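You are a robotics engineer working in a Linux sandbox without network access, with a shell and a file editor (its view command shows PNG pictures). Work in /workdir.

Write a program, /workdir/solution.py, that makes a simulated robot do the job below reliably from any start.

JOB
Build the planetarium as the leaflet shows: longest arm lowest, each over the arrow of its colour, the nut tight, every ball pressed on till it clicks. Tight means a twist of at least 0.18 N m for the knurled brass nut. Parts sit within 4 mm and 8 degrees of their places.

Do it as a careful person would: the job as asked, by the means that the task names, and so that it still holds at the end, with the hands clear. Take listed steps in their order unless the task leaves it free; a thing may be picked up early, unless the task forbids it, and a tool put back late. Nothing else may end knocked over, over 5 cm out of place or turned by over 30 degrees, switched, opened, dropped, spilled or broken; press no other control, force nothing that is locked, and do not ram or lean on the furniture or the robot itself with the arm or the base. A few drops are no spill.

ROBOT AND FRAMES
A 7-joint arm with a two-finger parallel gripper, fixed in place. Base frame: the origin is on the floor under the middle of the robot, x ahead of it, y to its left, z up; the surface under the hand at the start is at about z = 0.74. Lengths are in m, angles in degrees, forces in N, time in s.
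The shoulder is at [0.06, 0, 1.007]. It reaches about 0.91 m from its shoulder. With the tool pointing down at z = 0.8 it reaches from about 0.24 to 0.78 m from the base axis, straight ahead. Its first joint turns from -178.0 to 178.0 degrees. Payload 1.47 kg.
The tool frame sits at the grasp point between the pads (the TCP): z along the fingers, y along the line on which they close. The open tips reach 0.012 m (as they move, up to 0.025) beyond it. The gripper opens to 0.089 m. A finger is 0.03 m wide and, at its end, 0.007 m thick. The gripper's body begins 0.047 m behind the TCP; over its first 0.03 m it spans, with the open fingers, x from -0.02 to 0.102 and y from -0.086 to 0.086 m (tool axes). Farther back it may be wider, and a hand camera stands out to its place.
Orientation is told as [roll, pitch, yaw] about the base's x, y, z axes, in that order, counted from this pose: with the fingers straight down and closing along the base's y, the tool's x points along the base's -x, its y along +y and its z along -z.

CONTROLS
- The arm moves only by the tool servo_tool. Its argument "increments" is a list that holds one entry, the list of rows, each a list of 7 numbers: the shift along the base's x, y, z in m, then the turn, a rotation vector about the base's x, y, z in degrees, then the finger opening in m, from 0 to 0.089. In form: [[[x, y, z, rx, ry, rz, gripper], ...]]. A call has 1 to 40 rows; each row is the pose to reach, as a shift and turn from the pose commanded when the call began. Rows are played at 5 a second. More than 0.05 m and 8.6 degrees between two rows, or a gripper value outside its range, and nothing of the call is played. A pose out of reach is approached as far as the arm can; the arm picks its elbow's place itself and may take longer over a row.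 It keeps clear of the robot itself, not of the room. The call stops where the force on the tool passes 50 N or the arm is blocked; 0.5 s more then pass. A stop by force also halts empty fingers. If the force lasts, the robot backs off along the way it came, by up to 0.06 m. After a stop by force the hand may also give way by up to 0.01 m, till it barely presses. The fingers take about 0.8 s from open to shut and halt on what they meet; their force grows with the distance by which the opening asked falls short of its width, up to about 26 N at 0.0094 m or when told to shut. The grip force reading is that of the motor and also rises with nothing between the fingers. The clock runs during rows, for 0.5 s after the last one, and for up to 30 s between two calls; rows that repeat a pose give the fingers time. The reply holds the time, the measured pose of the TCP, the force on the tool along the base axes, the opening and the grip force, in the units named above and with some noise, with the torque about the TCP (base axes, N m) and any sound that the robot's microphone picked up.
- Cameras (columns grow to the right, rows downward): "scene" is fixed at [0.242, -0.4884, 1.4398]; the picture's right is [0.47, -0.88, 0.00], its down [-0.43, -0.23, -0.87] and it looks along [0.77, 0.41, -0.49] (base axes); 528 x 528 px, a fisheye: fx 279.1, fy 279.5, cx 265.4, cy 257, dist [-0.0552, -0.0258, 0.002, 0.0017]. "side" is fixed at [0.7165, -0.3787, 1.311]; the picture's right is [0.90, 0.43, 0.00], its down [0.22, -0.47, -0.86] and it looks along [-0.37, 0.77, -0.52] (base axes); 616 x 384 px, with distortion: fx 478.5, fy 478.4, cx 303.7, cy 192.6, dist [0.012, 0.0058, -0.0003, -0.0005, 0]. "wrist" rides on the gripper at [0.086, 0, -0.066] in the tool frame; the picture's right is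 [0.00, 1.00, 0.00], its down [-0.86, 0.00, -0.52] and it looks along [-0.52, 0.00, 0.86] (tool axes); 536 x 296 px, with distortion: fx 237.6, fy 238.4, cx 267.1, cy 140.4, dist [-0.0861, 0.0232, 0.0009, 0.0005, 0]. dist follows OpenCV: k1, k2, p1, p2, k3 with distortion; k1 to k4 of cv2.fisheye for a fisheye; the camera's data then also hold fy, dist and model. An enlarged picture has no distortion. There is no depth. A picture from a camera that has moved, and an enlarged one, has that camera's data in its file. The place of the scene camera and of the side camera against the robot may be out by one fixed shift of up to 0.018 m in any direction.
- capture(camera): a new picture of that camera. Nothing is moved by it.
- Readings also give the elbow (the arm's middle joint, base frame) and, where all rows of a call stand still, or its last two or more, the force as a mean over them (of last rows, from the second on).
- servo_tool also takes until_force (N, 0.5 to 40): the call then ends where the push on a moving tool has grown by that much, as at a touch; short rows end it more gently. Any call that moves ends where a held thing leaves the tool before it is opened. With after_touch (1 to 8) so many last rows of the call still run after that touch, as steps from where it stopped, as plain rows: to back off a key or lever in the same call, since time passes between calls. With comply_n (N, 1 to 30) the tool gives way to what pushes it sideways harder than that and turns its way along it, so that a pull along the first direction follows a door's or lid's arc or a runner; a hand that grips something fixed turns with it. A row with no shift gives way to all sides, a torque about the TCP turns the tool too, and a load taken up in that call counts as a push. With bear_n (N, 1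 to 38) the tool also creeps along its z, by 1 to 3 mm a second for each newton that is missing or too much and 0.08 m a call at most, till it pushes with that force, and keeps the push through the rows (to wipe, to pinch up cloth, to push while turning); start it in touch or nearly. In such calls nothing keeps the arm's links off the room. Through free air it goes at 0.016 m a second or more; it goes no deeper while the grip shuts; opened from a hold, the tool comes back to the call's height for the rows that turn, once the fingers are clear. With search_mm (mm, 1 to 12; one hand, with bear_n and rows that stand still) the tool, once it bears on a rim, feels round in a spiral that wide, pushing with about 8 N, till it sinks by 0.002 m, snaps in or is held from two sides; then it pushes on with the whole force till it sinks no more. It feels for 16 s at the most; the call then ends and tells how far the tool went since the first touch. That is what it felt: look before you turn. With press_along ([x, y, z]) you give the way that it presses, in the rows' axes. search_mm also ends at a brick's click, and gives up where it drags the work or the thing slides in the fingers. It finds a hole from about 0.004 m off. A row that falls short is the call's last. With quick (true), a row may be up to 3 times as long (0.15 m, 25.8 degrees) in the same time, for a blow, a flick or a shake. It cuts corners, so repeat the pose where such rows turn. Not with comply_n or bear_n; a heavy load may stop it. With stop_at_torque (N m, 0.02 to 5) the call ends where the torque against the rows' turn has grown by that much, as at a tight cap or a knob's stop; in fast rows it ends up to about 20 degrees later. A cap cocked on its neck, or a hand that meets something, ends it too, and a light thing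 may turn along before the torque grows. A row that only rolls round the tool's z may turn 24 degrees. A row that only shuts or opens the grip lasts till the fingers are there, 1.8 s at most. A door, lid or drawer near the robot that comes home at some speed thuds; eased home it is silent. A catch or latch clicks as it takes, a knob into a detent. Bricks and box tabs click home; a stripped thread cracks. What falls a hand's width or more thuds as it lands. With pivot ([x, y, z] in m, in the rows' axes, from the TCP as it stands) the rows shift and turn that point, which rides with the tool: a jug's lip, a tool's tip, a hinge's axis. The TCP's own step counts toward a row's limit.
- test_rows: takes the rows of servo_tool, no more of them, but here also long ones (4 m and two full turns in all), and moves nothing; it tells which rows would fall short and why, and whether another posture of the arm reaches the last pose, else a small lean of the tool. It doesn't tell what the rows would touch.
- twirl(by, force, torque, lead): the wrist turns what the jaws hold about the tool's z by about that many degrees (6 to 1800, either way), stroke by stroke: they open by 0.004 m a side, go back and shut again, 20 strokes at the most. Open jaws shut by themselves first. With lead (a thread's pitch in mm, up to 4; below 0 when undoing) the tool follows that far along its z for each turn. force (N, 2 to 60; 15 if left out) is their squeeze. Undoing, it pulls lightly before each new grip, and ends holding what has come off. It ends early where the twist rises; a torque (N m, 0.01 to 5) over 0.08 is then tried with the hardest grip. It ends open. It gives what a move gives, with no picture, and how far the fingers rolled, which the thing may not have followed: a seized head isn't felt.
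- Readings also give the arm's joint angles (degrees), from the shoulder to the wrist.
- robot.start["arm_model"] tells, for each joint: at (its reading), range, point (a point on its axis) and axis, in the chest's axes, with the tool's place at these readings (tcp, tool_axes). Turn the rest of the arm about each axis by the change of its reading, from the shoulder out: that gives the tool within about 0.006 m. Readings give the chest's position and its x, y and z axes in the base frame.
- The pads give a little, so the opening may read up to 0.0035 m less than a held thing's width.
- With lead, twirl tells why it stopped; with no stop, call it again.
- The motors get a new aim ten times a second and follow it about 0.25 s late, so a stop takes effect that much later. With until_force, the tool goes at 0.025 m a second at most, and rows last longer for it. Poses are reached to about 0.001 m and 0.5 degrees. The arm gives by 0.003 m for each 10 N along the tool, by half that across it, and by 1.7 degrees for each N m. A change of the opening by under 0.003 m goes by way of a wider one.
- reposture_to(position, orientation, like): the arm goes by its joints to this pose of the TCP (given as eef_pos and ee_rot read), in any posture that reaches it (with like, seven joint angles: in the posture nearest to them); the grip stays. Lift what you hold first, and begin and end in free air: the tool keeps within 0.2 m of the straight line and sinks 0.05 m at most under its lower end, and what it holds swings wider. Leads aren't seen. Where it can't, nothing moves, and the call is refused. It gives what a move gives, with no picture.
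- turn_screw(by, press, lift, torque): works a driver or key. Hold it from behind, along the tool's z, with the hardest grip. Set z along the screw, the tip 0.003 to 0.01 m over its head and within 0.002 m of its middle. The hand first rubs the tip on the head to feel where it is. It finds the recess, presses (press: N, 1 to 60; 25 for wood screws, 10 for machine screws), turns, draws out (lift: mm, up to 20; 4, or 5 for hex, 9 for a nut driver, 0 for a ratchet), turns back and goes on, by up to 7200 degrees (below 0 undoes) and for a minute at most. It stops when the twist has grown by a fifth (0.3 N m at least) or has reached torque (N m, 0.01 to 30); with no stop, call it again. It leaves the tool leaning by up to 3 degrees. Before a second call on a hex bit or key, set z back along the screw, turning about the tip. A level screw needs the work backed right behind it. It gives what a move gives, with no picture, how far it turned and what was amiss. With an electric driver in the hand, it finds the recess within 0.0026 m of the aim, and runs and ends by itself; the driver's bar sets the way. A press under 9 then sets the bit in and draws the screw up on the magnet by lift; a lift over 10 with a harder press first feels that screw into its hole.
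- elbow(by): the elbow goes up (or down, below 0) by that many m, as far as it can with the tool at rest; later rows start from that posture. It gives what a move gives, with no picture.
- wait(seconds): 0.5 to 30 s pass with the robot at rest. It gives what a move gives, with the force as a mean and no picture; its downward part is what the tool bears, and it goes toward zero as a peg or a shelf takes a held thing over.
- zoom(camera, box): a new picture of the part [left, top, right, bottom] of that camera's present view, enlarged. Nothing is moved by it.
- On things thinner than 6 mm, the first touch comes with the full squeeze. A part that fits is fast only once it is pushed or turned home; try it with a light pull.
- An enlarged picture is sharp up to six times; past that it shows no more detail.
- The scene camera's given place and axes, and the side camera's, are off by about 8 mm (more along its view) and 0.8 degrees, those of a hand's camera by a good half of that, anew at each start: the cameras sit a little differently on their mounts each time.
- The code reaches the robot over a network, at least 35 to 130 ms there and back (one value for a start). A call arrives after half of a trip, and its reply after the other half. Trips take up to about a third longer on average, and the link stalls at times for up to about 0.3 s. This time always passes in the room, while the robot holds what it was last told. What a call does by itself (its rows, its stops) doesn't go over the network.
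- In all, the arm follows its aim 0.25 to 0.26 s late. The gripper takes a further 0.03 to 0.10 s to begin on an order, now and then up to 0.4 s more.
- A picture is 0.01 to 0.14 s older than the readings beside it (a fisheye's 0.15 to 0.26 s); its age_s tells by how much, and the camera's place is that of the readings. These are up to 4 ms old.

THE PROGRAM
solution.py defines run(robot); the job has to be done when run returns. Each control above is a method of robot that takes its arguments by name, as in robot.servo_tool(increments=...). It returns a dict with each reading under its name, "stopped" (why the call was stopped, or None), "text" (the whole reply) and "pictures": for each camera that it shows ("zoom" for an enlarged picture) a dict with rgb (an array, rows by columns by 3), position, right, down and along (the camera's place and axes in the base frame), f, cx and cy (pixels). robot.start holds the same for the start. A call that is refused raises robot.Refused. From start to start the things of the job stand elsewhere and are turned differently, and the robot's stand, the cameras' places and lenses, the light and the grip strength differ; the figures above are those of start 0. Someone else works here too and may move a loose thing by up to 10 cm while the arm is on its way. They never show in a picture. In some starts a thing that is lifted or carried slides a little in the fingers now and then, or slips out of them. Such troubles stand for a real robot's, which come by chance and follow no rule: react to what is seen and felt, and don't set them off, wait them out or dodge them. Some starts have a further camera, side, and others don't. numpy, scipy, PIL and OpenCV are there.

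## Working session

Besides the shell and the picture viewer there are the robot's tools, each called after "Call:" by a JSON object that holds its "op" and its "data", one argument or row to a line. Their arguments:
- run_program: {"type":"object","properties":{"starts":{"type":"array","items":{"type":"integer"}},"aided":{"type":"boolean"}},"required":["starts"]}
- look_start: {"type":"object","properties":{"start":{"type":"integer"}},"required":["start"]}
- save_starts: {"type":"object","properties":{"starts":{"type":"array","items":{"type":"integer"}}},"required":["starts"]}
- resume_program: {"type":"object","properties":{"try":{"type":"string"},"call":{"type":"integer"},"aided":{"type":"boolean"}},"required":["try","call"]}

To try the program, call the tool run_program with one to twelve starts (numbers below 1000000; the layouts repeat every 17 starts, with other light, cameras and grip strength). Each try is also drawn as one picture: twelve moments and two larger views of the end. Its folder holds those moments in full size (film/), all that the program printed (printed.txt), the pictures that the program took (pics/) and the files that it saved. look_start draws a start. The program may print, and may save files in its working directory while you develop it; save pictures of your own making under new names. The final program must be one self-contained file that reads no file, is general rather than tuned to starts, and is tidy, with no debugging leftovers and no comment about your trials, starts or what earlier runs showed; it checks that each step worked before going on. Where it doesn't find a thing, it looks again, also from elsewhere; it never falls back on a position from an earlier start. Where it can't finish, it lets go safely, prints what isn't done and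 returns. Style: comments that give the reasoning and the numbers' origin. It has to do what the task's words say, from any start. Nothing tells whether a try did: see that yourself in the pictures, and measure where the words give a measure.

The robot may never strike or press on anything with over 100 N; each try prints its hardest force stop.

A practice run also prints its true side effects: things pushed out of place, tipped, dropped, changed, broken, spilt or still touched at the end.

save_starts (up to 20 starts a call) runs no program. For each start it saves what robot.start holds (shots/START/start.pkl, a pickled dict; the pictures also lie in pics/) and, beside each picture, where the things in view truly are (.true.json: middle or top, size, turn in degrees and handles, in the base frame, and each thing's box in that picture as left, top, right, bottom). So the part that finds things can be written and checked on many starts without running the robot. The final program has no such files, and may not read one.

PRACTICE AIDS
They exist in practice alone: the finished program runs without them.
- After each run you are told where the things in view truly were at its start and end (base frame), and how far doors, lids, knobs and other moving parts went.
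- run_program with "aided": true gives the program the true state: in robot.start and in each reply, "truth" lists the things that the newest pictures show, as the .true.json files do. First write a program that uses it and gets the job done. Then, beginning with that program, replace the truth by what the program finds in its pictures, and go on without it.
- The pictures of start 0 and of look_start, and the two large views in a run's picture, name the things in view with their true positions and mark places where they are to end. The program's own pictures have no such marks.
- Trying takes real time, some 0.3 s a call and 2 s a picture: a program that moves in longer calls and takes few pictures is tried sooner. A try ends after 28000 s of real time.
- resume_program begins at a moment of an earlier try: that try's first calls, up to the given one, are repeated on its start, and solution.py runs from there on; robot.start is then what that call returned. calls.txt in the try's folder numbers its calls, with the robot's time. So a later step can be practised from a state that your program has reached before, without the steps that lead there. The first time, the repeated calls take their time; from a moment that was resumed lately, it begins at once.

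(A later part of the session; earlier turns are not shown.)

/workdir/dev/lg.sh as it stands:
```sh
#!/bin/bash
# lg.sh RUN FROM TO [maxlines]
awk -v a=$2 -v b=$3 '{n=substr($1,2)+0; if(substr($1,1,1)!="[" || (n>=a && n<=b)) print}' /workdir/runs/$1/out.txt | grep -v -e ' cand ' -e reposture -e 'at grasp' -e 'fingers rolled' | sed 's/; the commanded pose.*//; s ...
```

Call:
{"op": "run_program", "data": {
  "starts": [103,108,112,113,114,115,116,117,118,119,120,121]
}}

```text
start 103: the program ran to its end; ended at 1400 s after 753 calls; force stops 0; side effects: none; picture: runs/024_start103/film.png
truly, at the start (base frame, m): star chart base middle [0.408, 0.289, 0.809], turned 150.0 degrees; blue planet arm middle [0.241, 0.47, 0.799], turned 135.0 degrees; teal planet arm middle [0.199, 0.417, 0.793], turned 135.0 degrees; yellow planet arm middle [0.299, 0.525, 0.787], turned -26.0 degrees; flat planet ring middle [0.717, 0.073, 0.758], turned -45.0 degrees; orange planet arm middle [0.501, 0.489, 0.775], turned -67.0 degrees; red planet arm middle [0.112, 0.726, 0.769], turned -109.0 degrees; green planet arm middle [0.24, 0.644, 0.771], turned -45.0 degrees; white planet arm middle [0.083, 0.498, 0.763], turned -45.0 degrees; brown planet arm middle [0.414, 0.664, 0.751], turned 16.0 degrees; blue planet middle [0.636, 0.083, 0.76], turned 55.0 degrees; teal planet middle [0.532, 0.135, 0.76], turned -107.0 degrees; yellow planet middle [0.576, -0.063, 0.757], turned 11.0 degrees; orange planet middle [0.809, 0.045, 0.76], turned -88.0 degrees; red planet middle [0.681, 0.141, 0.756], turned -130.0 degrees; green planet middle [0.767, 0.0, 0.752], turned -49.0 degrees
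truly, at the end (base frame, m): star chart base middle [0.407, 0.288, 0.809], turned 150.0 degrees; blue planet arm middle [0.341, 0.271, 0.827], turned -165.0 degrees; teal planet arm middle [0.46, 0.258, 0.833], turned -30.0 degrees; yellow planet arm middle [0.394, 0.34, 0.839], turned 105.0 degrees; flat planet ring middle [0.377, 0.4, 0.894], turned -15.0 degrees; orange planet arm middle [0.383, 0.25, 0.845], turned -122.0 degrees; red planet arm middle [0.445, 0.298, 0.851], turned 14.0 degrees; green planet arm middle [0.376, 0.295, 0.859], turned 150.0 degrees; white planet arm middle [0.413, 0.266, 0.863], turned -77.0 degrees; brown planet arm middle [0.416, 0.302, 0.869], turned 60.0 degrees; blue planet middle [0.266, 0.251, 0.889], turned 85.0 degrees; teal planet middle [0.521, 0.223, 0.889], turned -166.0 degrees; yellow planet middle [0.377, 0.401, 0.892], turned 11.0 degrees; orange planet middle [0.353, 0.203, 0.895], turned 51.0 degrees; red planet middle [0.491, 0.31, 0.884], turned -102.0 degrees; green planet middle [0.346, 0.324, 0.886], turned -92.0 degrees
nut: the hand did not get there
The planetarium is built.

start 108: the program ran to its end; ended at 1307 s after 709 calls; force stops 0; side effects: none; picture: runs/024_start108/film.png
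truly, at the start (base frame, m): star chart base middle [0.421, 0.302, 0.809], turned 46.0 degrees; blue planet arm middle [0.277, 0.527, 0.799], turned 153.0 degrees; teal planet arm middle [0.234, 0.452, 0.793], turned 135.0 degrees; yellow planet arm middle [0.531, 0.534, 0.781], turned -73.0 degrees; flat planet ring middle [0.752, 0.109, 0.758], turned -45.0 degrees; orange planet arm middle [0.273, 0.663, 0.781], turned 113.0 degrees; red planet arm middle [0.415, 0.689, 0.769], turned -50.0 degrees; green planet arm middle [0.071, 0.647, 0.765], turned 57.0 degrees; white planet arm middle [0.119, 0.533, 0.763], turned -45.0 degrees; brown planet arm middle [0.181, 0.752, 0.751], turned 111.0 degrees; blue planet middle [0.663, 0.073, 0.76], turned -16.0 degrees; teal planet middle [0.593, 0.07, 0.76], turned -12.0 degrees; yellow planet middle [0.569, -0.007, 0.757], turned 64.0 degrees; orange planet middle [0.81, 0.25, 0.76], turned 113.0 degrees; red planet middle [0.651, 0.293, 0.75], turned 29.0 degrees; green planet middle [0.471, 0.075, 0.752], turned -94.0 degrees
truly, at the end (base frame, m): star chart base middle [0.421, 0.301, 0.809], turned 46.0 degrees; blue planet arm middle [0.42, 0.37, 0.827], turned 91.0 degrees; teal planet arm middle [0.379, 0.257, 0.833], turned -134.0 degrees; yellow planet arm middle [0.474, 0.302, 0.839], turned 1.0 degrees; flat planet ring middle [0.536, 0.304, 0.894], turned -60.0 degrees; orange planet arm middle [0.387, 0.333, 0.845], turned 136.0 degrees; red planet arm middle [0.421, 0.263, 0.851], turned -89.0 degrees; green planet arm middle [0.435, 0.331, 0.859], turned 46.0 degrees; white planet arm middle [0.397, 0.301, 0.863], turned -180.0 degrees; brown planet arm middle [0.432, 0.29, 0.869], turned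 -44.0 degrees; blue planet middle [0.418, 0.447, 0.889], turned -162.0 degrees; teal planet middle [0.33, 0.207, 0.889], turned 153.0 degrees; yellow planet middle [0.536, 0.304, 0.892], turned 79.0 degrees; orange planet middle [0.348, 0.371, 0.895], turned -37.0 degrees; red planet middle [0.422, 0.216, 0.884], turned 14.0 degrees; green planet middle [0.47, 0.352, 0.886], turned -4.0 degrees
The planetarium is built.

start 112: the program ran to its end; ended at 1551 s after 862 calls; force stops 0; side effects: none; picture: runs/024_start112/film.png
truly, at the start (base frame, m): star chart base middle [0.407, 0.406, 0.809], turned -45.0 degrees; blue planet arm middle [0.021, 0.478, 0.793], turned -53.0 degrees; teal planet arm middle [0.258, 0.33, 0.787], turned -42.0 degrees; yellow planet arm middle [0.406, 0.615, 0.781], turned -47.0 degrees; flat planet ring middle [0.646, 0.144, 0.758], turned -45.0 degrees; orange planet arm middle [0.289, 0.483, 0.775], turned 37.0 degrees; red planet arm middle [0.126, 0.682, 0.775], turned -93.0 degrees; green planet arm middle [0.314, 0.774, 0.765], turned -179.0 degrees; white planet arm middle [0.189, 0.527, 0.763], turned -77.0 degrees; brown planet arm middle [0.075, 0.532, 0.757], turned 180.0 degrees; blue planet middle [0.692, 0.079, 0.754], turned -8.0 degrees; teal planet middle [0.402, 0.216, 0.754], turned -100.0 degrees; yellow planet middle [0.599, 0.262, 0.761], turned 30.0 degrees; orange planet middle [0.501, 0.217, 0.766], turned 71.0 degrees; red planet middle [0.363, 0.283, 0.75], turned -125.0 degrees; green planet middle [0.755, 0.145, 0.752], turned -65.0 degrees
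truly, at the end (base frame, m): star chart base middle [0.407, 0.407, 0.809], turned -45.0 degrees; blue planet arm middle [0.475, 0.407, 0.827], turned 0.0 degrees; teal planet arm middle [0.363, 0.45, 0.833], turned 135.0 degrees; yellow planet arm middle [0.407, 0.353, 0.839], turned -90.0 degrees; flat planet ring middle [0.407, 0.29, 0.894], turned 75.0 degrees; orange planet arm middle [0.439, 0.439, 0.845], turned 45.0 degrees; red planet arm middle [0.368, 0.407, 0.851], turned 180.0 degrees; green planet arm middle [0.435, 0.392, 0.859], turned -45.0 degrees; white planet arm middle [0.406, 0.43, 0.863], turned 90.0 degrees; brown planet arm middle [0.395, 0.396, 0.869], turned -136.0 degrees; blue planet middle [0.552, 0.407, 0.889], turned 157.0 degrees; teal planet middle [0.314, 0.499, 0.889], turned 49.0 degrees; yellow planet middle [0.407, 0.291, 0.892], turned -50.0 degrees; orange planet middle [0.478, 0.478, 0.895], turned 116.0 degrees; red planet middle [0.321, 0.407, 0.884], turned 100.0 degrees; green planet middle [0.456, 0.356, 0.886], turned -155.0 degrees
The planetarium is built.

start 113: the program ran to its end; ended at 1516 s after 782 calls; force stops 0; side effects: none; picture: runs/024_start113/film.png
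truly, at the start (base frame, m): star chart base middle [0.534, -0.095, 0.809], turned -120.0 degrees; blue planet arm middle [0.447, 0.168, 0.799], turned -56.0 degrees; teal planet arm middle [0.634, 0.153, 0.787], turned 100.0 degrees; yellow planet arm middle [0.55, 0.137, 0.787], turned 90.0 degrees; flat planet ring middle [0.457, -0.468, 0.758], turned -90.0 degrees; orange planet arm middle [0.278, -0.037, 0.775], turned 100.0 degrees; red planet arm middle [0.247, 0.218, 0.769], turned -96.0 degrees; green planet arm middle [0.592, 0.323, 0.765], turned 123.0 degrees; white planet arm middle [0.419, 0.299, 0.763], turned 10.0 degrees; brown planet arm middle [0.511, 0.418, 0.751], turned 33.0 degrees; blue planet middle [0.535, -0.541, 0.754], turned -177.0 degrees; teal planet middle [0.333, -0.48, 0.76], turned -160.0 degrees; yellow planet middle [0.266, -0.201, 0.757], turned 1.0 degrees; orange planet middle [0.315, -0.554, 0.76], turned 175.0 degrees; red planet middle [0.604, -0.404, 0.75], turned -32.0 degrees; green planet middle [0.247, -0.499, 0.752], turned 174.0 degrees
truly, at the end (base frame, m): star chart base middle [0.534, -0.095, 0.809], turned -120.0 degrees; blue planet arm middle [0.552, -0.161, 0.827], turned -74.0 degrees; teal planet arm middle [0.563, -0.042, 0.833], turned 61.0 degrees; yellow planet arm middle [0.482, -0.109, 0.839], turned -164.0 degrees; flat planet ring middle [0.457, -0.468, 0.758], turned -90.0 degrees; orange planet arm middle [0.573, -0.117, 0.845], turned -29.0 degrees; red planet arm middle [0.523, -0.058, 0.851], turned 105.0 degrees; green planet arm middle [0.526, -0.127, 0.859], turned -120.0 degrees; white planet arm middle [0.556, -0.089, 0.863], turned 15.0 degrees; brown planet arm middle [0.52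, -0.087, 0.869], turned 150.0 degrees; blue planet middle [0.535, -0.541, 0.754], turned -177.0 degrees; teal planet middle [0.333, -0.48, 0.76], turned -160.0 degrees; yellow planet middle [0.266, -0.201, 0.757], turned 1.0 degrees; orange planet middle [0.315, -0.554, 0.76], turned 175.0 degrees; red planet middle [0.604, -0.404, 0.75], turned -32.0 degrees; green planet middle [0.247, -0.499, 0.752], turned 174.0 degrees
sun: the fingers met something on the way down
sun: there is no room for the fingers round it
sun: the fingers met something on the way down
sun: there is no room for the fingers round it
sun: the fingers met something on the way down
sun: there is no room for the fingers round it
sun: the fingers met something on the way down
sun: there is no room for the fingers round it
sun: the fingers met something on the way down
sun: there is no room for the fingers round it
sun: the fingers met something on the way down
sun: there is no room for the fingers round it
Stopped, as the sun could not be fitted. Not fitted: sun, red planet, green planet, white planet, brown planet, moon, blue planet, teal planet, yellow planet, orange planet, ring

start 114: the program ran to its end; ended at 1300 s after 706 calls; force stops 0; side effects: none; picture: runs/024_start114/film.png
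truly, at the start (base frame, m): star chart base middle [0.581, 0.065, 0.809], turned -3.0 degrees; blue planet arm middle [0.487, 0.291, 0.799], turned 139.0 degrees; teal planet arm middle [0.385, 0.304, 0.793], turned 90.0 degrees; yellow planet arm middle [0.409, 0.004, 0.781], turned -91.0 degrees; flat planet ring middle [0.509, -0.305, 0.758], turned -90.0 degrees; orange planet arm middle [0.304, 0.115, 0.775], turned -105.0 degrees; red planet arm middle [0.367, 0.574, 0.769], turned -8.0 degrees; green planet arm middle [0.499, 0.42, 0.771], turned 154.0 degrees; white planet arm middle [0.326, 0.506, 0.757], turned 176.0 degrees; brown planet arm middle [0.59, 0.286, 0.757], turned 86.0 degrees; blue planet middle [0.391, -0.312, 0.757], turned 116.0 degrees; teal planet middle [0.58, -0.268, 0.76], turned -70.0 degrees; yellow planet middle [0.31, -0.117, 0.757], turned -121.0 degrees; orange planet middle [0.687, -0.207, 0.76], turned -116.0 degrees; red planet middle [0.434, -0.37, 0.75], turned 61.0 degrees; green planet middle [0.301, -0.235, 0.752], turned 113.0 degrees
truly, at the end (base frame, m): star chart base middle [0.58, 0.064, 0.809], turned -3.0 degrees; blue planet arm middle [0.631, 0.11, 0.827], turned 42.0 degrees; teal planet arm middle [0.519, 0.067, 0.833], turned 177.0 degrees; yellow planet arm middle [0.617, 0.025, 0.839], turned -47.0 degrees; flat planet ring middle [0.659, -0.021, 0.894], turned -135.0 degrees; orange planet arm middle [0.583, 0.11, 0.845], turned 87.0 degrees; red planet arm middle [0.552, 0.039, 0.851], turned -138.0 degrees; green planet arm middle [0.612, 0.073, 0.859], turned -3.0 degrees; white planet arm middle [0.564, 0.082, 0.863], turned 132.0 degrees; brown planet arm middle [0.579, 0.048, 0.869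], turned -93.0 degrees; blue planet middle [0.689, 0.162, 0.889], turned -90.0 degrees; teal planet middle [0.45, 0.07, 0.889], turned -56.0 degrees; yellow planet middle [0.659, -0.021, 0.892], turned -136.0 degrees; orange planet middle [0.586, 0.165, 0.895], turned -11.0 degrees; red planet middle [0.517, 0.007, 0.884], turned -136.0 degrees; green planet middle [0.651, 0.06, 0.886], turned -38.0 degrees
The planetarium is built.

start 115: the program ran to its end; ended at 891 s after 548 calls; force stops 0; side effects: none; picture: runs/024_start115/film.png
truly, at the start (base frame, m): star chart base middle [0.643, 0.136, 0.809], turned 88.0 degrees; blue planet arm middle [0.503, 0.412, 0.799], turned 90.0 degrees; teal planet arm middle [0.435, 0.404, 0.793], turned 90.0 degrees; yellow planet arm middle [0.633, 0.274, 0.781], turned -3.0 degrees; flat planet ring middle [0.559, -0.205, 0.758], turned -90.0 degrees; orange planet arm middle [0.59, 0.438, 0.781], turned -121.0 degrees; red planet arm middle [0.533, 0.543, 0.775], turned 164.0 degrees; green planet arm middle [0.754, 0.495, 0.765], turned -167.0 degrees; white planet arm middle [0.473, 0.631, 0.757], turned 30.0 degrees; brown planet arm middle [0.599, 0.674, 0.751], turned -25.0 degrees; blue planet middle [0.574, 0.011, 0.754], turned 4.0 degrees; teal planet middle [0.409, 0.078, 0.754], turned 161.0 degrees; yellow planet middle [0.471, 0.058, 0.757], turned 65.0 degrees; orange planet middle [0.353, -0.247, 0.76], turned -40.0 degrees; red planet middle [0.392, -0.082, 0.756], turned -173.0 degrees; green planet middle [0.47, 0.234, 0.752], turned -59.0 degrees
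truly, at the end (base frame, m): star chart base middle [0.643, 0.135, 0.809], turned 88.0 degrees; blue planet arm middle [0.596, 0.185, 0.827], turned 133.0 degrees; teal planet arm middle [0.64, 0.074, 0.833], turned -92.0 degrees; yellow planet arm middle [0.682, 0.171, 0.839], turned 43.0 degrees; flat planet ring middle [0.559, -0.205, 0.758], turned -90.0 degrees; orange planet arm middle [0.596, 0.137, 0.844], turned 178.0 degrees; red planet arm middle [0.67, 0.105, 0.85], turned -47.0 degrees; green planet arm middle [0.754, 0.495, 0.765], turned -167.0 degrees; white planet arm middle [0.473, 0.631, 0.757], turned 30.0 degrees; brown planet arm middle [0.599, 0.674, 0.751], turned -25.0 degrees; blue planet middle [0.574, 0.011, 0.754], turned 4.0 degrees; teal planet middle [0.409, 0.078, 0.754], turned 161.0 degrees; yellow planet middle [0.471, 0.058, 0.757], turned 65.0 degrees; orange planet middle [0.353, -0.247, 0.76], turned -40.0 degrees; red planet middle [0.392, -0.082, 0.756], turned -173.0 degrees; green planet middle [0.47, 0.234, 0.752], turned -59.0 degrees
blue arm: it stuck on the post
blue arm: it stuck on the post
blue arm: it stuck on the post
green arm: it was not found
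green arm: it was not found
Stopped, as the green arm could not be fitted. Not fitted: green arm, white arm, brown arm, nut, sun, red planet, green planet, white planet, brown planet, moon, blue planet, teal planet, yellow planet, orange planet, ring

start 116: the program ran to its end; ended at 1276 s after 693 calls; force stops 0; side effects: none; picture: runs/024_start116/film.png
truly, at the start (base frame, m): star chart base middle [0.333, 0.329, 0.809], turned 122.0 degrees; blue planet arm middle [0.022, 0.397, 0.793], turned 137.0 degrees; teal planet arm middle [0.044, 0.474, 0.793], turned 151.0 degrees; yellow planet arm middle [0.507, 0.411, 0.781], turned -64.0 degrees; flat planet ring middle [0.646, 0.073, 0.758], turned -45.0 degrees; orange planet arm middle [0.381, 0.58, 0.775], turned 103.0 degrees; red planet arm middle [0.096, 0.547, 0.775], turned 126.0 degrees; green planet arm middle [0.169, 0.644, 0.771], turned -45.0 degrees; white planet arm middle [0.018, 0.689, 0.757], turned 90.0 degrees; brown planet arm middle [0.208, 0.441, 0.757], turned -134.0 degrees; blue planet middle [0.363, 0.109, 0.751], turned 46.0 degrees; teal planet middle [0.442, 0.247, 0.754], turned -39.0 degrees; yellow planet middle [0.693, 0.154, 0.763], turned -34.0 degrees; orange planet middle [0.701, 0.015, 0.76], turned -94.0 degrees; red planet middle [0.668, -0.041, 0.75], turned -140.0 degrees; green planet middle [0.31, 0.142, 0.752], turned 172.0 degrees
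truly, at the end (base frame, m): star chart base middle [0.333, 0.328, 0.809], turned 123.0 degrees; blue planet arm middle [0.266, 0.343, 0.827], turned 168.0 degrees; teal planet arm middle [0.367, 0.278, 0.833], turned -57.0 degrees; yellow planet arm middle [0.344, 0.381, 0.839], turned 78.0 degrees; flat planet ring middle [0.358, 0.442, 0.894], turned -105.0 degrees; orange planet arm middle [0.295, 0.304, 0.845], turned -147.0 degrees; red planet arm middle [0.371, 0.32, 0.851], turned -12.0 degrees; green planet arm middle [0.308, 0.349, 0.859], turned 123.0 degrees; white planet arm middle [0.328, 0.306, 0.863], turned -103.0 degrees; brown planet arm middle [0.347, 0.337, 0.869], turned 33.0 degrees; blue planet middle [0.191, 0.36, 0.889], turned 173.0 degrees; teal planet middle [0.405, 0.219, 0.889], turned -23.0 degrees; yellow planet middle [0.357, 0.442, 0.892], turned 130.0 degrees; orange planet middle [0.249, 0.274, 0.895], turned -65.0 degrees; red planet middle [0.418, 0.31, 0.884], turned -125.0 degrees; green planet middle [0.295, 0.388, 0.886], turned -24.0 degrees
The planetarium is built.

start 117: the program ran to its end; ended at 1619 s after 813 calls; force stops 0; side effects: none; picture: runs/024_start117/film.png
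truly, at the start (base frame, m): star chart base middle [0.526, 0.038, 0.809], turned -89.0 degrees; blue planet arm middle [0.361, 0.066, 0.793], turned -117.0 degrees; teal planet arm middle [0.413, 0.289, 0.793], turned 137.0 degrees; yellow planet arm middle [0.675, 0.246, 0.781], turned 97.0 degrees; flat planet ring middle [0.509, -0.305, 0.758], turned -90.0 degrees; orange planet arm middle [0.544, 0.175, 0.775], turned -170.0 degrees; red planet arm middle [0.695, 0.459, 0.769], turned -34.0 degrees; green planet arm middle [0.547, 0.431, 0.771], turned 177.0 degrees; white planet arm middle [0.36, 0.428, 0.763], turned -59.0 degrees; brown planet arm middle [0.405, 0.589, 0.751], turned 56.0 degrees; blue planet middle [0.465, -0.044, 0.751], turned -5.0 degrees; teal planet middle [0.319, -0.375, 0.754], turned -133.0 degrees; yellow planet middle [0.657, -0.036, 0.757], turned 89.0 degrees; orange planet middle [0.561, -0.098, 0.76], turned 98.0 degrees; red planet middle [0.348, -0.157, 0.754], turned 154.0 degrees; green planet middle [0.519, -0.406, 0.75], turned 13.0 degrees
truly, at the end (base frame, m): star chart base middle [0.526, 0.037, 0.809], turned -89.0 degrees; blue planet arm middle [0.575, -0.01, 0.827], turned -44.0 degrees; teal planet arm middle [0.525, 0.098, 0.833], turned 91.0 degrees; yellow planet arm middle [0.489, -0.001, 0.839], turned -134.0 degrees; flat planet ring middle [0.445, -0.046, 0.894], turned 75.0 degrees; orange planet arm middle [0.573, 0.038, 0.845], turned 1.0 degrees; red planet arm middle [0.499, 0.064, 0.851], turned 136.0 degrees; green planet arm middle [0.537, 0.007, 0.859], turned -89.0 degrees; white planet arm middle [0.543, 0.054, 0.863], turned 46.0 degrees; brown planet arm middle [0.51, 0.037,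 0.869], turned -179.0 degrees; blue planet middle [0.631, -0.064, 0.889], turned 150.0 degrees; teal planet middle [0.524, 0.168, 0.889], turned 34.0 degrees; yellow planet middle [0.446, -0.046, 0.892], turned -107.0 degrees; orange planet middle [0.628, 0.039, 0.895], turned 180.0 degrees; red planet middle [0.465, 0.097, 0.884], turned 28.0 degrees; green planet middle [0.528, -0.034, 0.886], turned -110.0 degrees
teal arm: the hand did not get there
teal arm: it slipped out of the fingers
The planetarium is built.

start 118: the program ran to its end; ended at 1296 s after 677 calls; force stops 0; side effects: none; picture: runs/024_start118/film.png
truly, at the start (base frame, m): star chart base middle [0.549, 0.018, 0.809], turned 149.0 degrees; blue planet arm middle [0.506, 0.2, 0.799], turned -12.0 degrees; teal planet arm middle [0.385, 0.254, 0.793], turned 90.0 degrees; yellow planet arm middle [0.679, 0.339, 0.781], turned 63.0 degrees; flat planet ring middle [0.509, -0.355, 0.758], turned -90.0 degrees; orange planet arm middle [0.652, 0.498, 0.775], turned -6.0 degrees; red planet arm middle [0.461, 0.408, 0.775], turned -2.0 degrees; green planet arm middle [0.575, 0.386, 0.771], turned -90.0 degrees; white planet arm middle [0.294, 0.415, 0.757], turned -110.0 degrees; brown planet arm middle [0.536, 0.287, 0.757], turned -152.0 degrees; blue planet middle [0.344, -0.141, 0.754], turned -57.0 degrees; teal planet middle [0.631, -0.142, 0.754], turned 151.0 degrees; yellow planet middle [0.418, -0.444, 0.757], turned -174.0 degrees; orange planet middle [0.422, -0.277, 0.766], turned 156.0 degrees; red planet middle [0.473, -0.276, 0.756], turned -149.0 degrees; green planet middle [0.564, -0.425, 0.752], turned -164.0 degrees
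truly, at the end (base frame, m): star chart base middle [0.549, 0.018, 0.809], turned 149.0 degrees; blue planet arm middle [0.483, 0.002, 0.827], turned -166.0 degrees; teal planet arm middle [0.601, -0.013, 0.833], turned -31.0 degrees; yellow planet arm middle [0.536, 0.07, 0.839], turned 104.0 degrees; flat planet ring middle [0.521, 0.13, 0.894], turned -75.0 degrees; orange planet arm middle [0.525, -0.021, 0.845], turned -121.0 degrees; red planet arm middle [0.586, 0.027, 0.851], turned 14.0 degrees; green planet arm middle [0.518, 0.026, 0.859], turned 148.0 degrees; white planet arm middle [0.555, -0.005, 0.863], turned -77.0 degrees; brown planet arm middle [0.558, 0.032, 0.869], turned 58.0 degrees; blue planet middle [0.407, -0.017, 0.889], turned -41.0 degrees; teal planet middle [0.661, -0.05, 0.889], turned -88.0 degrees; yellow planet middle [0.521, 0.131, 0.892], turned -113.0 degrees; orange planet middle [0.497, -0.068, 0.895], turned 156.0 degrees; red planet middle [0.632, 0.038, 0.884], turned -104.0 degrees; green planet middle [0.489, 0.056, 0.886], turned 151.0 degrees
green arm: it is no longer there
The planetarium is built.

start 119: the program ran to its end; ended at 1288 s after 687 calls; force stops 0; side effects: none; picture: runs/024_start119/film.png
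truly, at the start (base frame, m): star chart base middle [0.371, 0.442, 0.809], turned -45.0 degrees; blue planet arm middle [0.373, 0.644, 0.793], turned -45.0 degrees; teal planet arm middle [0.243, 0.335, 0.787], turned -27.0 degrees; yellow planet arm middle [0.184, 0.633, 0.787], turned 161.0 degrees; flat planet ring middle [0.611, 0.179, 0.758], turned -45.0 degrees; orange planet arm middle [0.253, 0.516, 0.775], turned 64.0 degrees; red planet arm middle [-0.013, 0.776, 0.769], turned 91.0 degrees; green planet arm middle [0.056, 0.681, 0.771], turned -150.0 degrees; white planet arm middle [0.013, 0.551, 0.763], turned -48.0 degrees; brown planet arm middle [-0.126, 0.667, 0.751], turned -28.0 degrees; blue planet middle [0.559, 0.254, 0.76], turned -45.0 degrees; teal planet middle [0.74, 0.177, 0.754], turned -107.0 degrees; yellow planet middle [0.735, 0.268, 0.757], turned -165.0 degrees; orange planet middle [0.466, 0.323, 0.76], turned 9.0 degrees; red planet middle [0.385, 0.139, 0.75], turned -20.0 degrees; green planet middle [0.51, 0.355, 0.752], turned -102.0 degrees
truly, at the end (base frame, m): star chart base middle [0.371, 0.442, 0.809], turned -46.0 degrees; blue planet arm middle [0.44, 0.441, 0.827], turned -1.0 degrees; teal planet arm middle [0.329, 0.485, 0.833], turned 134.0 degrees; yellow planet arm middle [0.371, 0.388, 0.839], turned -90.0 degrees; flat planet ring middle [0.37, 0.325, 0.894], turned -135.0 degrees; orange planet arm middle [0.404, 0.474, 0.845], turned 44.0 degrees; red planet arm middle [0.333, 0.442, 0.851], turned 179.0 degrees; green planet arm middle [0.4, 0.427, 0.859], turned -46.0 degrees; white planet arm middle [0.371, 0.465, 0.863], turned 89.0 degrees; brown planet arm middle [0.36, 0.431, 0.869],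 turned -136.0 degrees; blue planet middle [0.517, 0.44, 0.889], turned -15.0 degrees; teal planet middle [0.279, 0.535, 0.889], turned 30.0 degrees; yellow planet middle [0.371, 0.326, 0.892], turned -31.0 degrees; orange planet middle [0.443, 0.513, 0.895], turned -171.0 degrees; red planet middle [0.285, 0.443, 0.884], turned 24.0 degrees; green planet middle [0.42, 0.391, 0.886], turned 170.0 degrees
yellow planet: it did not click
The planetarium is built.

start 120: the program ran to its end; ended at 1351 s after 741 calls; force stops 0; side effects: none; picture: runs/024_start120/film.png
truly, at the start (base frame, m): star chart base middle [0.408, 0.289, 0.809], turned 150.0 degrees; blue planet arm middle [0.241, 0.47, 0.799], turned 135.0 degrees; teal planet arm middle [0.199, 0.417, 0.793], turned 135.0 degrees; yellow planet arm middle [0.299, 0.525, 0.787], turned -26.0 degrees; flat planet ring middle [0.717, 0.073, 0.758], turned -45.0 degrees; orange planet arm middle [0.501, 0.489, 0.775], turned -67.0 degrees; red planet arm middle [0.112, 0.726, 0.769], turned -109.0 degrees; green planet arm middle [0.24, 0.644, 0.771], turned -45.0 degrees; white planet arm middle [0.083, 0.498, 0.763], turned -45.0 degrees; brown planet arm middle [0.414, 0.664, 0.751], turned 16.0 degrees; blue planet middle [0.636, 0.083, 0.76], turned 55.0 degrees; teal planet middle [0.532, 0.135, 0.76], turned -107.0 degrees; yellow planet middle [0.576, -0.063, 0.757], turned 11.0 degrees; orange planet middle [0.809, 0.045, 0.76], turned -88.0 degrees; red planet middle [0.681, 0.141, 0.756], turned -130.0 degrees; green planet middle [0.767, 0.0, 0.752], turned -49.0 degrees
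truly, at the end (base frame, m): star chart base middle [0.408, 0.288, 0.809], turned 149.0 degrees; blue planet arm middle [0.342, 0.271, 0.827], turned -165.0 degrees; teal planet arm middle [0.461, 0.258, 0.833], turned -30.0 degrees; yellow planet arm middle [0.394, 0.34, 0.839], turned 105.0 degrees; flat planet ring middle [0.379, 0.4, 0.894], turned 30.0 degrees; orange planet arm middle [0.385, 0.249, 0.845], turned -120.0 degrees; red planet arm middle [0.445, 0.298, 0.851], turned 14.0 degrees; green planet arm middle [0.376, 0.296, 0.859], turned 149.0 degrees; white planet arm middle [0.414, 0.266, 0.863], turned -76.0 degrees; brown planet arm middle [0.416, 0.302, 0.869], turned 59.0 degrees; blue planet middle [0.267, 0.251, 0.889], turned 86.0 degrees; teal planet middle [0.521, 0.222, 0.889], turned -106.0 degrees; yellow planet middle [0.378, 0.401, 0.892], turned 26.0 degrees; orange planet middle [0.357, 0.201, 0.895], turned 52.0 degrees; red planet middle [0.491, 0.309, 0.884], turned -28.0 degrees; green planet middle [0.347, 0.325, 0.886], turned -109.0 degrees
The planetarium is built.

start 121: the program ran to its end; ended at 4042 s after 1303 calls; force stops 0; side effects: none; picture: runs/024_start121/film.png
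truly, at the start (base frame, m): star chart base middle [0.632, -0.011, 0.809], turned -90.0 degrees; blue planet arm middle [0.649, 0.113, 0.793], turned -1.0 degrees; teal planet arm middle [0.471, 0.129, 0.787], turned -170.0 degrees; yellow planet arm middle [0.745, 0.286, 0.781], turned 101.0 degrees; flat planet ring middle [0.609, -0.355, 0.758], turned -90.0 degrees; orange planet arm middle [0.464, 0.03, 0.775], turned 156.0 degrees; red planet arm middle [0.649, 0.523, 0.769], turned 12.0 degrees; green planet arm middle [0.66, 0.387, 0.771], turned -91.0 degrees; white planet arm middle [0.454, 0.536, 0.757], turned -77.0 degrees; brown planet arm middle [0.609, 0.234, 0.757], turned -65.0 degrees; blue planet middle [0.45, -0.263, 0.76], turned 158.0 degrees; teal planet middle [0.404, -0.114, 0.754], turned -125.0 degrees; yellow planet middle [0.514, -0.198, 0.763], turned 149.0 degrees; orange planet middle [0.459, -0.435, 0.759], turned -26.0 degrees; red planet middle [0.587, -0.264, 0.756], turned 152.0 degrees; green planet middle [0.562, -0.133, 0.752], turned 178.0 degrees
truly, at the end (base frame, m): star chart base middle [0.632, -0.011, 0.809], turned -90.0 degrees; blue planet arm middle [0.52, 0.254, 0.799], turned -30.0 degrees; teal planet arm middle [0.471, 0.129, 0.787], turned -170.0 degrees; yellow planet arm middle [0.745, 0.286, 0.781], turned 101.0 degrees; flat planet ring middle [0.609, -0.355, 0.758], turned -90.0 degrees; orange planet arm middle [0.464, 0.03, 0.775], turned 156.0 degrees; red planet arm middle [0.649, 0.523, 0.769], turned 12.0 degrees; green planet arm middle [0.66, 0.387, 0.771], turned -91.0 degrees; white planet arm middle [0.454, 0.536, 0.757], turned -77.0 degrees; brown planet arm middle [0.609, 0.234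, 0.757], turned -65.0 degrees; blue planet middle [0.45, -0.263, 0.76], turned 158.0 degrees; teal planet middle [0.404, -0.114, 0.754], turned -125.0 degrees; yellow planet middle [0.514, -0.198, 0.763], turned 149.0 degrees; orange planet middle [0.459, -0.435, 0.759], turned -26.0 degrees; red planet middle [0.587, -0.264, 0.756], turned 152.0 degrees; green planet middle [0.562, -0.133, 0.752], turned 178.0 degrees
blue arm: no grip was found that could seat it
blue arm: no grip was found that could seat it
blue arm: no grip was found that could seat it
blue arm: no grip was found that could seat it
blue arm: no grip was found that could seat it
blue arm: no grip was found that could seat it
blue arm: no grip was found that could seat it
blue arm: no grip was found that could seat it
blue arm: no grip was found that could seat it
blue arm: no grip was found that could seat it
blue arm: no grip was found that could seat it
blue arm: no grip was found that could seat it
Stopped, as the blue arm could not be fitted. Not fitted: blue arm, teal arm, yellow arm, orange arm, red arm, green arm, white arm, brown arm, nut, sun, red planet, green planet, white planet, brown planet, moon, blue planet, teal planet, yellow planet, orange planet, ring
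```

```bash
cd /workdir; grep -n "sun" runs/024_start113/out.txt | head -5 | cut -c1-200; n=$(ls runs/024_start113/state_*_nut.pkl | tail -1 | sed 's/.*state_0*//; s/_.*//'); dev/lg.sh 024_start113 $n $((n+75)) 70 190
```

```text
53:[93 90s]    cand sun [ 357.05 -154.98  764.49] 0.95 0.78 1
84:[93 90s] found sun [ 357.05 -154.98  764.49] -0.0 0.86
128:[97 114s] fenced sun 67.61 False
623:[544 1006s] confirm sun 1.0 [ 356.66 -154.79  763.58] [-0.39  0.19 -0.91] [-0. -0. -0.]
624:[547 1011s] orient sun 0.95 spare -5.03 tilt 44.07 54.86 evidence 5.6
[543 1006s] review ['orange planet']
[544 1006s] confirm sun 1.0 [356.66 -154.79 763.58] [-0.39 0.19 -0.91] [-0. -0. -0.]
[547 1011s] orient sun 0.95 spare -5.03 tilt 44.07 54.86 evidence 5.6
[550 1016s] orient sun 0.88 spare -4.92 tilt 45.51 55.49 evidence 11.11
[553 1026s] orient sun 0.79 spare -4.81 tilt 44.07 54.86 evidence 11.38
[553 1026s] plan sun True 0.33 0.33 48 62.0 42 [0. 0. 12.92] lean 20.0
[557 1040s] confirm sun 0.98 [356.71 -154.71 763.45] [0.48 0.03 0.5] [-0.01 0.01 0.]
[557 1040s] confirm sun 0.79 [356.39 -154.82 762.95] [-0.32 -0.11 -0.49] [0.02 0.05 0.]
[559 1044s] stopped in row 5: force
[559 1044s] lower [0.55 0.14 6.71] [-0.5 -0.6 1.3]
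[560 1045s] TROUBLE sun the fingers met something on the way down
[564 1051s] review ['orange planet']
[565 1051s] confirm sun 1.0 [356.42 -154.82 763.4] [0.03 0. 0.45] [-0. 0. 0.]
[568 1057s] orient sun 0.98 spare -4.58 tilt 48.01 39.64 evidence 2.69
[572 1065s] orient sun 0.97 spare -4.63 tilt 42.59 54.22 evidence 7.56
[575 1069s] orient sun 0.95 spare -4.66 tilt 42.59 54.22 evidence 14.14
[575 1069s] TROUBLE sun there is no room for the fingers round it
[579 1080s] review ['orange planet']
[580 1080s] confirm sun 0.91 [355.86 -154.77 762.87] [-0.34 -0.01 -0.23] [0. -0. -0.]
[583 1084s] orient sun 0.96 spare -4.74 tilt 115.4 123.93 evidence 3.61
[586 1095s] orient sun 0.73 spare -4.7 tilt 46.38 54.34 evidence 4.75
[590 1106s] orient sun 0.83 spare -4.69 tilt 44.96 53.71 evidence 5.26
[594 1117s] orient sun 0.8 spare -4.67 tilt 44.96 53.71 evidence 11.43
[594 1117s] plan sun True 0.33 0.33 48 62.0 42 [0. -0. 12.92] lean 20.0
[598 1132s] confirm sun 0.97 [356.41 -154.52 763.3] [0.29 0.06 0.22] [-0.01 0.01 -0.]
[598 1132s] confirm sun 0.84 [356.23 -154.58 763.1] [-0.18 -0.07 -0.2] [-0.01 0.07 0.]
[601 1137s] stopped in row 5: force
[601 1137s] lower [1.59 -0.36 7.07] [-0.3 -0.2 0.9]
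[602 1138s] TROUBLE sun the fingers met something on the way down
[606 1144s] review ['orange planet']
[607 1144s] confirm sun 0.98 [356.58 -154.84 763.5] [0.35 -0.25 0.41] [-0.01 0. 0.]
[611 1151s] orient sun 0.88 spare -4.59 tilt 49.09 23.15 evidence 2.94
[615 1159s] orient sun 0.91 spare -4.63 tilt 46.38 54.34 evidence 7.17
```

```bash
cd /workdir; dev/lg.sh 024_start121 0 150 300 190 | grep -v -e "parking" -e "guess" | head -90
```

```text
[18 22s] no IK for [760.86 -192.44 970.58]
[18 22s] no IK for [772.94 -128.85 1005.99]
[27 36s] calibrated 0.98 [631.98 -10.51 740.15] -89.69 [2.63 3.27 -2.16]
[72 70s] peg tray 0.86
[72 70s] [575.08 -284.39 740.15] -0.1 0.88
[72 70s] plain tray 0.93
[72 70s] [561.61 307.83 740.15] -0.82 0.82
[72 70s] leaflet 0.79
[72 70s] [832.72 41.22 740.15] -85.51 [0. -0. 1.49] 0.81
[72 70s] slate [36.24 32.19 41.81] wood [43.25 23.28]
[72 70s] slate [36. 32.27 42.09] wood [43.25 23.28]
[72 70s] found blue arm [580.01 114.07 740.48] -0.7 0.89
[72 70s] found teal arm [530.68 140.18 740.87] -170.14 0.87
[72 70s] found yellow arm [754.66 233.12 739.84] 100.77 0.72
[72 70s] found orange arm [506.08 11.92 740.65] 155.99 0.71
[72 70s] found red arm [611.57 514.94 739.74] 12.2 0.85
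[72 70s] lead orange arm 0.43 [602.38 248.93 746.03]
[72 70s] found green arm [650.56 418.36 746.14] -91.1 0.83
[72 70s] found white arm [447.84 559.47 740.04] -76.06 0.7
[72 70s] found brown arm [602.23 248.96 745.98] -65.36 0.91
[72 70s] found ring [609. -354.65 756.6] -0.0 0.88
[72 70s] found sun [707.14 -283.68 771.72] 0.0 0.9
[72 70s] found teal planet [403.43 -113.14 754.5] -0.0 0.95
[72 70s] found nut [759.77 -385.24 740.19] -0.0 0.91
[72 70s] found blue planet [449.53 -262.44 760.42] 0.0 0.94
[72 70s] found yellow planet [513.77 -197.4 764.4] -0.0 0.81
[72 70s] found red planet [587.1 -263.5 756.75] -0.0 0.98
[72 70s] found brown planet [509.9 -117.66 749.65] -0.0 0.8
[72 70s] found white planet [784.22 -267.13 752.32] -0.0 0.72
[72 70s] found green planet [561.56 -133.03 752.47] -0.0 0.7
[72 70s] found moon [468.08 -70.17 748.12] 0.0 0.58
[72 70s] lead moon 0.44 [475.9 -743.53 748.11]
[72 70s] lead moon 0.31 [73.17 -265.83 748.25]
[72 70s] lead moon 0.23 [217.31 -192.11 748.29]
[72 70s] found orange planet [459.32 -433.34 760.34] -0.0 0.42
[72 70s] lead orange planet 0.22 [717.85 252.19 760.68]
[76 91s] chart 0.99 [632.06 -10.21 740.15] [0.08 0.3 0.01] [-0. 0. 0.03]
[76 91s] fenced teal arm 165.57 False
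[76 91s] fenced yellow arm 155.6 False
[76 91s] fenced orange arm 95.46 False
[76 91s] fenced red arm 383.65 False
[76 91s] fenced green arm 221.05 False
[76 91s] fenced white arm 413.38 False
[76 91s] fenced brown arm 85.0 False
[76 91s] fenced nut 261.61 False
[76 91s] fenced sun 169.91 False
[76 91s] fenced red planet 171.33 False
[76 91s] fenced green planet 38.59 False
[76 91s] fenced white planet 158.11 False
[76 91s] fenced brown planet 44.3 False
[76 91s] fenced moon 82.28 False
[76 91s] fenced blue planet 194.11 False
[76 91s] fenced teal planet 144.91 False
[76 91s] fenced yellow planet 91.9 False
[76 91s] fenced orange planet 337.25 False
[76 91s] fenced ring 229.26 False
[79 112s] chart 1.0 [632.02 -10.29 740.16] [-0.03 -0.08 0.] [-0. 0. 0.21]
[79 112s] review ['orange planet']
[80 112s] confirm blue arm 0.96 [580.31 114.16 740.03] [0.3 0.08 -0.44] [-0.13 0.11 -0.04]
[80 112s] plan blue arm False inf 0.37 28 42.0 42 [-0.02 0. 26.14] lean 0.0
[83 122s] confirm blue arm 0.95 [580.15 113.86 739.86] [-0.17 -0.29 -0.17] [-0. 0. 0.09]
[83 122s] confirm blue arm 0.95 [580.13 114.01 739.48] [-0.02 0.15 -0.38] [-0.1 0.12 -0.08]
[86 127s] lower [0.5 1.29 -0.13] [-0.06 -0.07 0.17]
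[90 132s] shut 27.9 [0.08 -0.18 0.03]
[92 135s] grip blue arm 0.76 [0.08 0.04 25.78] [-0.07 -0.01 -0.34] [0. -0.21 0.11] 27.9
[96 172s] stopped in row 7: force
[96 172s] lower [-0.03 -0.02 2.78] [0.5 1. 0.2]
[101 179s] review ['orange planet']
[102 179s] confirm blue arm 0.93 [460.59 247.19 745.99] [-0.5 0.09 0.07] [0.03 -0.01 0.45]
[102 179s] plan blue arm False inf 0.07 28 42.0 42 [0.02 0. 26.13] lean 0.0
[105 189s] confirm blue arm 1.0 [460.82 246.91 745.99] [0.22 -0.28 -0.] [0.01 -0.01 0.02]
[105 189s] confirm blue arm 0.96 [460.64 246.88 745.81] [-0.18 -0.03 -0.18] [0.02 -0.02 0.07]
[108 194s] lower [1.19 0.44 -1.24] [-0.06 -0.09 -0.41]
[110 196s] shut 27.9 [0.07 0.02 0.]
[112 199s] grip blue arm 0.84 [0.14 0.11 26.78] [-0.06 0.12 0.29] [0.01 0.07 -0.] 27.9
[116 236s] stopped in row 9: force
[116 236s] lower [0.32 -1.23 2.07] [0.6 -0.1 0.5]
[121 243s] review ['orange planet']
[122 243s] confirm blue arm 0.93 [461.52 266.81 745.25] [0.02 -0.16 0.04] [-0.01 -0.02 0.2]
[122 243s] plan blue arm False inf 0.48 28 42.0 42 [-0.01 0. 27.03] lean 0.0
[125 256s] confirm blue arm 0.96 [462.93 266.72 745.01] [1.42 -0.1 -0.25] [-0. -0.01 -0.09]
[125 256s] confirm blue arm 0.91 [462.59 266.83 745.41] [-0.34 0.11 0.4] [-0.01 -0.01 -0.09]
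[127 260s] lower [-0.2 0.69 0.07] [-0.12 0.06 0.21]
[130 264s] shut 28.2 [-0.16 -0.21 0.22]
[132 267s] grip blue arm 0.87 [-0.3 0.51 26.8] [-0.09 0.52 -0.6] [0.09 0.39 -0.13] 28.2
[136 302s] stopped in row 7: force
[136 302s] lower [-0.35 -0.37 3.06] [-0.9 -1.4 0.1]
[141 310s] review ['orange planet']
[142 310s] confirm blue arm 0.95 [460.28 288.43 746.] [-0.42 -0.14 -0.21] [-0.02 0.05 0.1]
[142 310s] plan blue arm False inf 0.15 28 42.0 42 [0.01 0. 26.27] lean 0.0
```

```bash
cd /workdir; cat src/30_room.py; ls runs/024_start121 | head -12
```

```text
# ------------------------------------------------------------------ clearance and paths

class Room:
    """What is known to stand on the table, as spheres, and how far the hand keeps from it."""

    def __init__(self, hand, chart):
        self.hand, self.chart = hand, chart
        self.table = 740.       # as stated; measured once the star chart is found
        self.fog = 150.         # until the table is mapped, anything might stand this high
        self.trays = []
        self.things = {}        # name: anything with a spheres() method
        self.load = None        # spheres of the held part, in the tool frame
        foot = hand.chain.shoulder * (1, 1, 0)
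        self.column = beads(foot + 700 * Z, foot + 1020 * Z, 75, 40)

    def spheres(self, skip=()):
        return np.vstack([self.column] + [t.spheres() for name, t in self.things.items()
                                          if name not in skip and t.pose is not None])

    def ground(self, points):
        """The height of the table, tray or chart under each point."""
        points = np.asarray(points, float)
        height = np.full(points.shape[:-1], self.table)
        for tray in self.trays:
            inward = (tray.half - np.abs(apply(inverse(tray.pose), points)[..., :2])).min(-1)
            height = height + np.where(inward > 7, TRAY_FLOOR, TRAY_RIM) * (inward > -1.5)
        if self.chart.pose is not None:
            height = height + CHART * (norm(points[..., :2] - self.chart.pose[:2, 3]) < 91)
        return height

    def clearance(self, poses, gap, skip=(), load=None, tips=0., horizon=30.):
        """For each tool pose, the least distance of hand and load to anything (up to
        horizon). The fingertips may come nearer to the floor by tips."""
        poses = np.asarray(poses).reshape(-1, 4, 4)
        boxes = hand_boxes(gap)
        middle, half = (boxes[:, ::2] + boxes[:, 1::2]) / 2, (boxes[:, 1::2] - boxes[:, ::2]) / 2
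        points = (middle[:, None] + half[:, None] * corners(-1, 1, -1, 1, -1, 1)).reshape(-1, 3) @ poses[:, :3, :3].transpose(0, 2, 1)
        points += poses[:, None, :3, 3]
        height = points[..., 2] - self.ground(points) - self.fog
        height[:, :16] += tips
        least = np.minimum(height.min(1), horizon)
        spheres = self.spheres(skip)
        for i, T in enumerate(poses):
            local = (spheres[:, :3] - T[:3, 3]) @ T[:3, :3]
            near = (np.abs(local - (23, 0, -132)) - spheres[:, 3:] < np.add((81, 87, 158), horizon)).all(1)
            if near.any():
                beyond = np.abs(local[near, None] - middle) - half
                distance = norm(np.maximum(beyond, 0)) + np.minimum(beyond.max(-1), 0)
                least[i] = min(least[i], (distance.min(1) - spheres[near, 3]).min())
            if load is not None:
                low, high = load[:, :3].min(0), load[:, :3].max(0)
                reach = spheres[:, 3:] + load[:, 3].max() + horizon
                near = ((local > low - reach) & (local < high + reach)).all(1)
                if near.any():
                    distance = norm(local[near, None] - load[:, :3]) - load[:, 3] - spheres[near, 3:]
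                    least[i] = min(least[i], distance.min())
                world = apply(T, load[:, :3])
                least[i] = min(least[i], (world[:, 2] - load[:, 3] - self.ground(world) - self.fog).min())
        return least

    def arm_clearance(self, joints):
        """The same for the forearm and wrist links, which are about 100 mm thick."""
        points = self.hand.chain.forward(np.atleast_2d(joints))[1]
        share = np.linspace(0.3, 1, 5)[:, None]
        links = points[:, 3, None] * (1 - share) + points[:, 5, None] * share
        spheres = self.spheres()[len(self.column):]
        spheres = spheres[spheres[:, 2] + spheres[:, 3] > self.table + 60]
        least = links[..., 2].min(1) - self.table
        if len(spheres):
            least = np.minimum(least, (norm(links[:, :, None] - spheres[:, :3]) - spheres[:, 3]).min((1, 2)))
        return least - 70

    def raised(self, T, joints, height):
        """Reachable poses over a pose, with their postures. Where the reach demands it,
        they are drawn in or point more outward."""
        if T[2, 3] >= height - 5:
            return [(T, joints)]
        inward = unit((self.hand.chain.shoulder - T[:3, 3]) * (1, 1, 0))
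        tries = [pose(rot(lean * np.cross(Z, inward)) @ T[:3, :3], T[:3, 3] + (height - T[2, 3]) * Z + d * inward) for d, lean in (
            (0, 0), (15, 0), (0, 8), (30, 0), (0, 16), (50, 0), (25, 16), (75, 0), (110, 0), (-30, 0), (-60, 0))]
        return [(A, q) for A, q, ok in zip(tries, *self.hand.chain.solve(tries, joints)) if ok][:3]

    def passes(self, legs, gap, load, ends):
        """Whether straight legs keep 20 mm from everything. Less will do straight over an end
        that is itself closer; ends are given as (pose, clearance)."""
        for A, B in legs:
            path = np.array(straight(A, B))
            need = np.full(len(path), 20.)
            for end, room in ends:
                way = path[:, :3, 3] - end[:3, 3]
                need = np.minimum(need, min(room, 6) - 2 + 0.02 * norm(way) + 0.3 * norm(way[:, :2]))
            if (self.clearance(path, gap, load=load, horizon=20) < need).any():
                return False
        return True

    def way_out(self, T, gap, load):
        """The corners of a way from a pose to one with open air over it: a short rise and
        a level move, if it is under a beam of the model. None if there is no such way."""
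        room = self.clearance(T, gap, load=load)[0]
        if self.passes([(T, shifted(T, 220 * Z))], gap, load, [(T, room)]):
            return []
        for far in (20, 45, 75, 110, 160):
            found = []
            for up in (0, 10, 25):
                A = shifted(T, up * Z)
                for B in (shifted(A, far * heading(yaw)) for yaw in range(0, 360, 24)):
                    if self.clearance(straight(B, shifted(B, 220 * Z))[::2], gap, load=load, horizon=8).min() > min(room + up, 7):
                        rooms = self.clearance(straight(T, A) + straight(A, B, 5), gap, load=load, horizon=15)
                        if rooms.min() > min(room - 0.5, 3):
                            found.append((rooms.mean(), A, B))
            for _, A, B in sorted(found, key=lambda entry: -entry[0])[:4]:
                if (self.hand.chain.solve([B, shifted(B, 40 * Z)])[1].all()
                        and self.passes([(B, shifted(B, 220 * Z))], gap, load, [(B, self.clearance(B, gap, load=load)[0])])):
                    return [A, B]
        return None

    def route(self, goal, joints, gap, by_joints):
        """The lowest clear way to the goal, as the pose to rise to, the pose to sink from and
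        the posture there. A crossing by the joints is less exact than rows and keeps 35 mm."""
        hand, load = self.hand, self.load
        ends = [(T, self.clearance(T, g, load=load)[0]) for T, g in ((hand.aim, hand.gap), (goal, gap))]
        tops = []
        # The fingers take their new opening while the hand is up.
        for (T, _), q, g in zip(ends, (hand.joints, joints), (hand.gap, gap)):
            heights = [T[2, 3]] + [h for h in self.table + np.arange(80, 401, 40) if h > T[2, 3] + 15]
            clear = [(top for top in self.raised(T, q, height) if self.passes([(T, top[0])], g, load, ends)) for height in heights]
            tops.append([top for choices in clear for top in islice(choices, 1)])
        for (A, qa), (B, qb) in sorted(product(*tops), key=lambda pair: pair[0][0][2, 3] + pair[1][0][2, 3]):
            if by_joints:
                crossing = hand.chain.forward(np.linspace(qa, qb, int(np.abs(qb - qa).max() / 2.5) + 2))[0]
                clear = all(self.clearance(some, hand.gap, load=load, horizon=40).min() >= 35
                            for some in (crossing[[0, -1]], crossing[::5], crossing))
            else:
                clear = self.passes([(A, B)], max(gap, hand.gap), load, ends)
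            if clear:
                return A, B, qb
        return None

    def travel(self, goal, opening=None, rest=2):
        """Bring the hand to a pose, with that opening if it is empty.
        False if there is no way or the move was stopped."""
        hand = self.hand
        opening = opening if self.load is None else None
        out, into = self.way_out(hand.aim, hand.gap, self.load), self.way_out(goal, opening or hand.gap, self.load)
        if into is None:
            log("no way into", goal[:3, 3])
            return False
        if out or into:
            log("  ways", [T[:3, 3] - hand.aim[:3, 3] for T in out or []], [T[:3, 3] - goal[:3, 3] for T in into])
        stops = into[::-1] + [goal]
        return (all(hand.line(T, 10, until_force=8) for T in out or []) and self.cross(stops[0], opening, rest)
                and all(hand.line(T, 10, rest=rest, until_force=8) for T in stops[1:]))

    def cross(self, goal, opening, rest):
        hand = self.hand
        joints, ok = hand.chain.solve(goal)
        near, near_ok = hand.chain.solve(goal, hand.joints)
        if near_ok[0] and (not ok[0] or hand.chain.strain(near)[0] < hand.chain.strain(joints)[0] + 0.7):
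            joints, ok = near, near_ok
        if not ok[0]:
            log("no IK for", goal[:3, 3])
            return False
        # In straight moves the elbow drifts and the wrist can't unwind, so long ones go by the joints.
        swivel = np.abs(joints[0] - hand.joints)
        far = swivel[[0, 2, 4]].max() > 35 or swivel[6] > 130 or apart(hand.aim, goal)[0] > 300
        step = 45 if self.load is None else 36
        for by_joints in (far, not far):
            way = self.route(goal, joints[0], opening or hand.gap, by_joints)
            if way is None:
                continue
            A, B, posture = way
            up, down = paced(hand.aim, A, step), paced(B, goal, step) or [goal]
            # The arm rounds off corners, so it pauses before it sinks among things.
            # A first row that only works the fingers lasts till they are there.
            pause = [B] * int(B[2, 3] > goal[2, 3] + 5 or opening not in (None, hand.opening))
            if by_joints:
                if up and not hand.play(up, rest=0):
                    return False
                if hand.reposture(B, posture):
                    return hand.play(pause + down, opening, rest)
                if hand.stopped:
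                    return False
                # The robot won't swing a load past things that are near, but rows can take the same way.
                arc = list(hand.chain.forward(np.linspace(hand.joints, posture, 600))[0])
                rows = thinned([hand.aim] + arc + [B], step - 8)
                log("  own swing", len(rows), self.clearance(rows, hand.gap, load=self.load).min())
                if not self.fog and self.clearance(rows, hand.gap, load=self.load).min() > 25 and hand.reaches(rows + down):
                    return hand.play(rows, rest=1) and hand.play(pause + down, opening, rest)
            elif hand.reaches(up + paced(A, B, step) + down):
                over = paced(A, B, step) + pause
                if opening not in (None, hand.opening):
                    return (not up or hand.play(up, rest=0)) and hand.play([A] + over + down, opening, rest)
                return hand.play(up + up[-1:] + over + down, opening, rest)
        log("no way to", goal[:3, 3])
        return False


def straight(A, B, step=12):
    distance, angle = apart(A, B)
    shares = np.linspace(0, 1, int(max(distance / step, angle / 3)) + 2)
    if angle < 1e-6:
        return [shifted(A, share * (B - A)[:3, 3]) for share in shares]
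    return [between(A, B, share) for share in shares]


def thinned(poses, step):
    """Rows along a finely sampled path."""
    rows = poses[:1]
    for T in poses[1:-1]:
        distance, angle = apart(rows[-1], T)
        if distance > step or angle > 6:
            rows.append(T)
    return rows[1:] + poses[-1:]


def paced(A, B, step):
    """Rows from one pose to another, within the robot's limits per row and eased at both ends."""
    distance, angle = apart(A, B)
    if distance < 0.01 and angle < 0.01:
        return []
    n = int(np.ceil(max(distance / step, angle / 8) + 1))
    speed = np.minimum(1, np.minimum(np.arange(n) + 1, n - np.arange(n)) / 2)
    return [between(A, B, share) for share in np.cumsum(speed) / speed.sum()]

calls.txt
film
film.png
log.pkl
out.txt
pics
printed.txt
solution.py
state_0072_views.pkl
state_0076_cleared.pkl
state_0076_survey.pkl
state_0178_trouble_blue_arm.pkl
```

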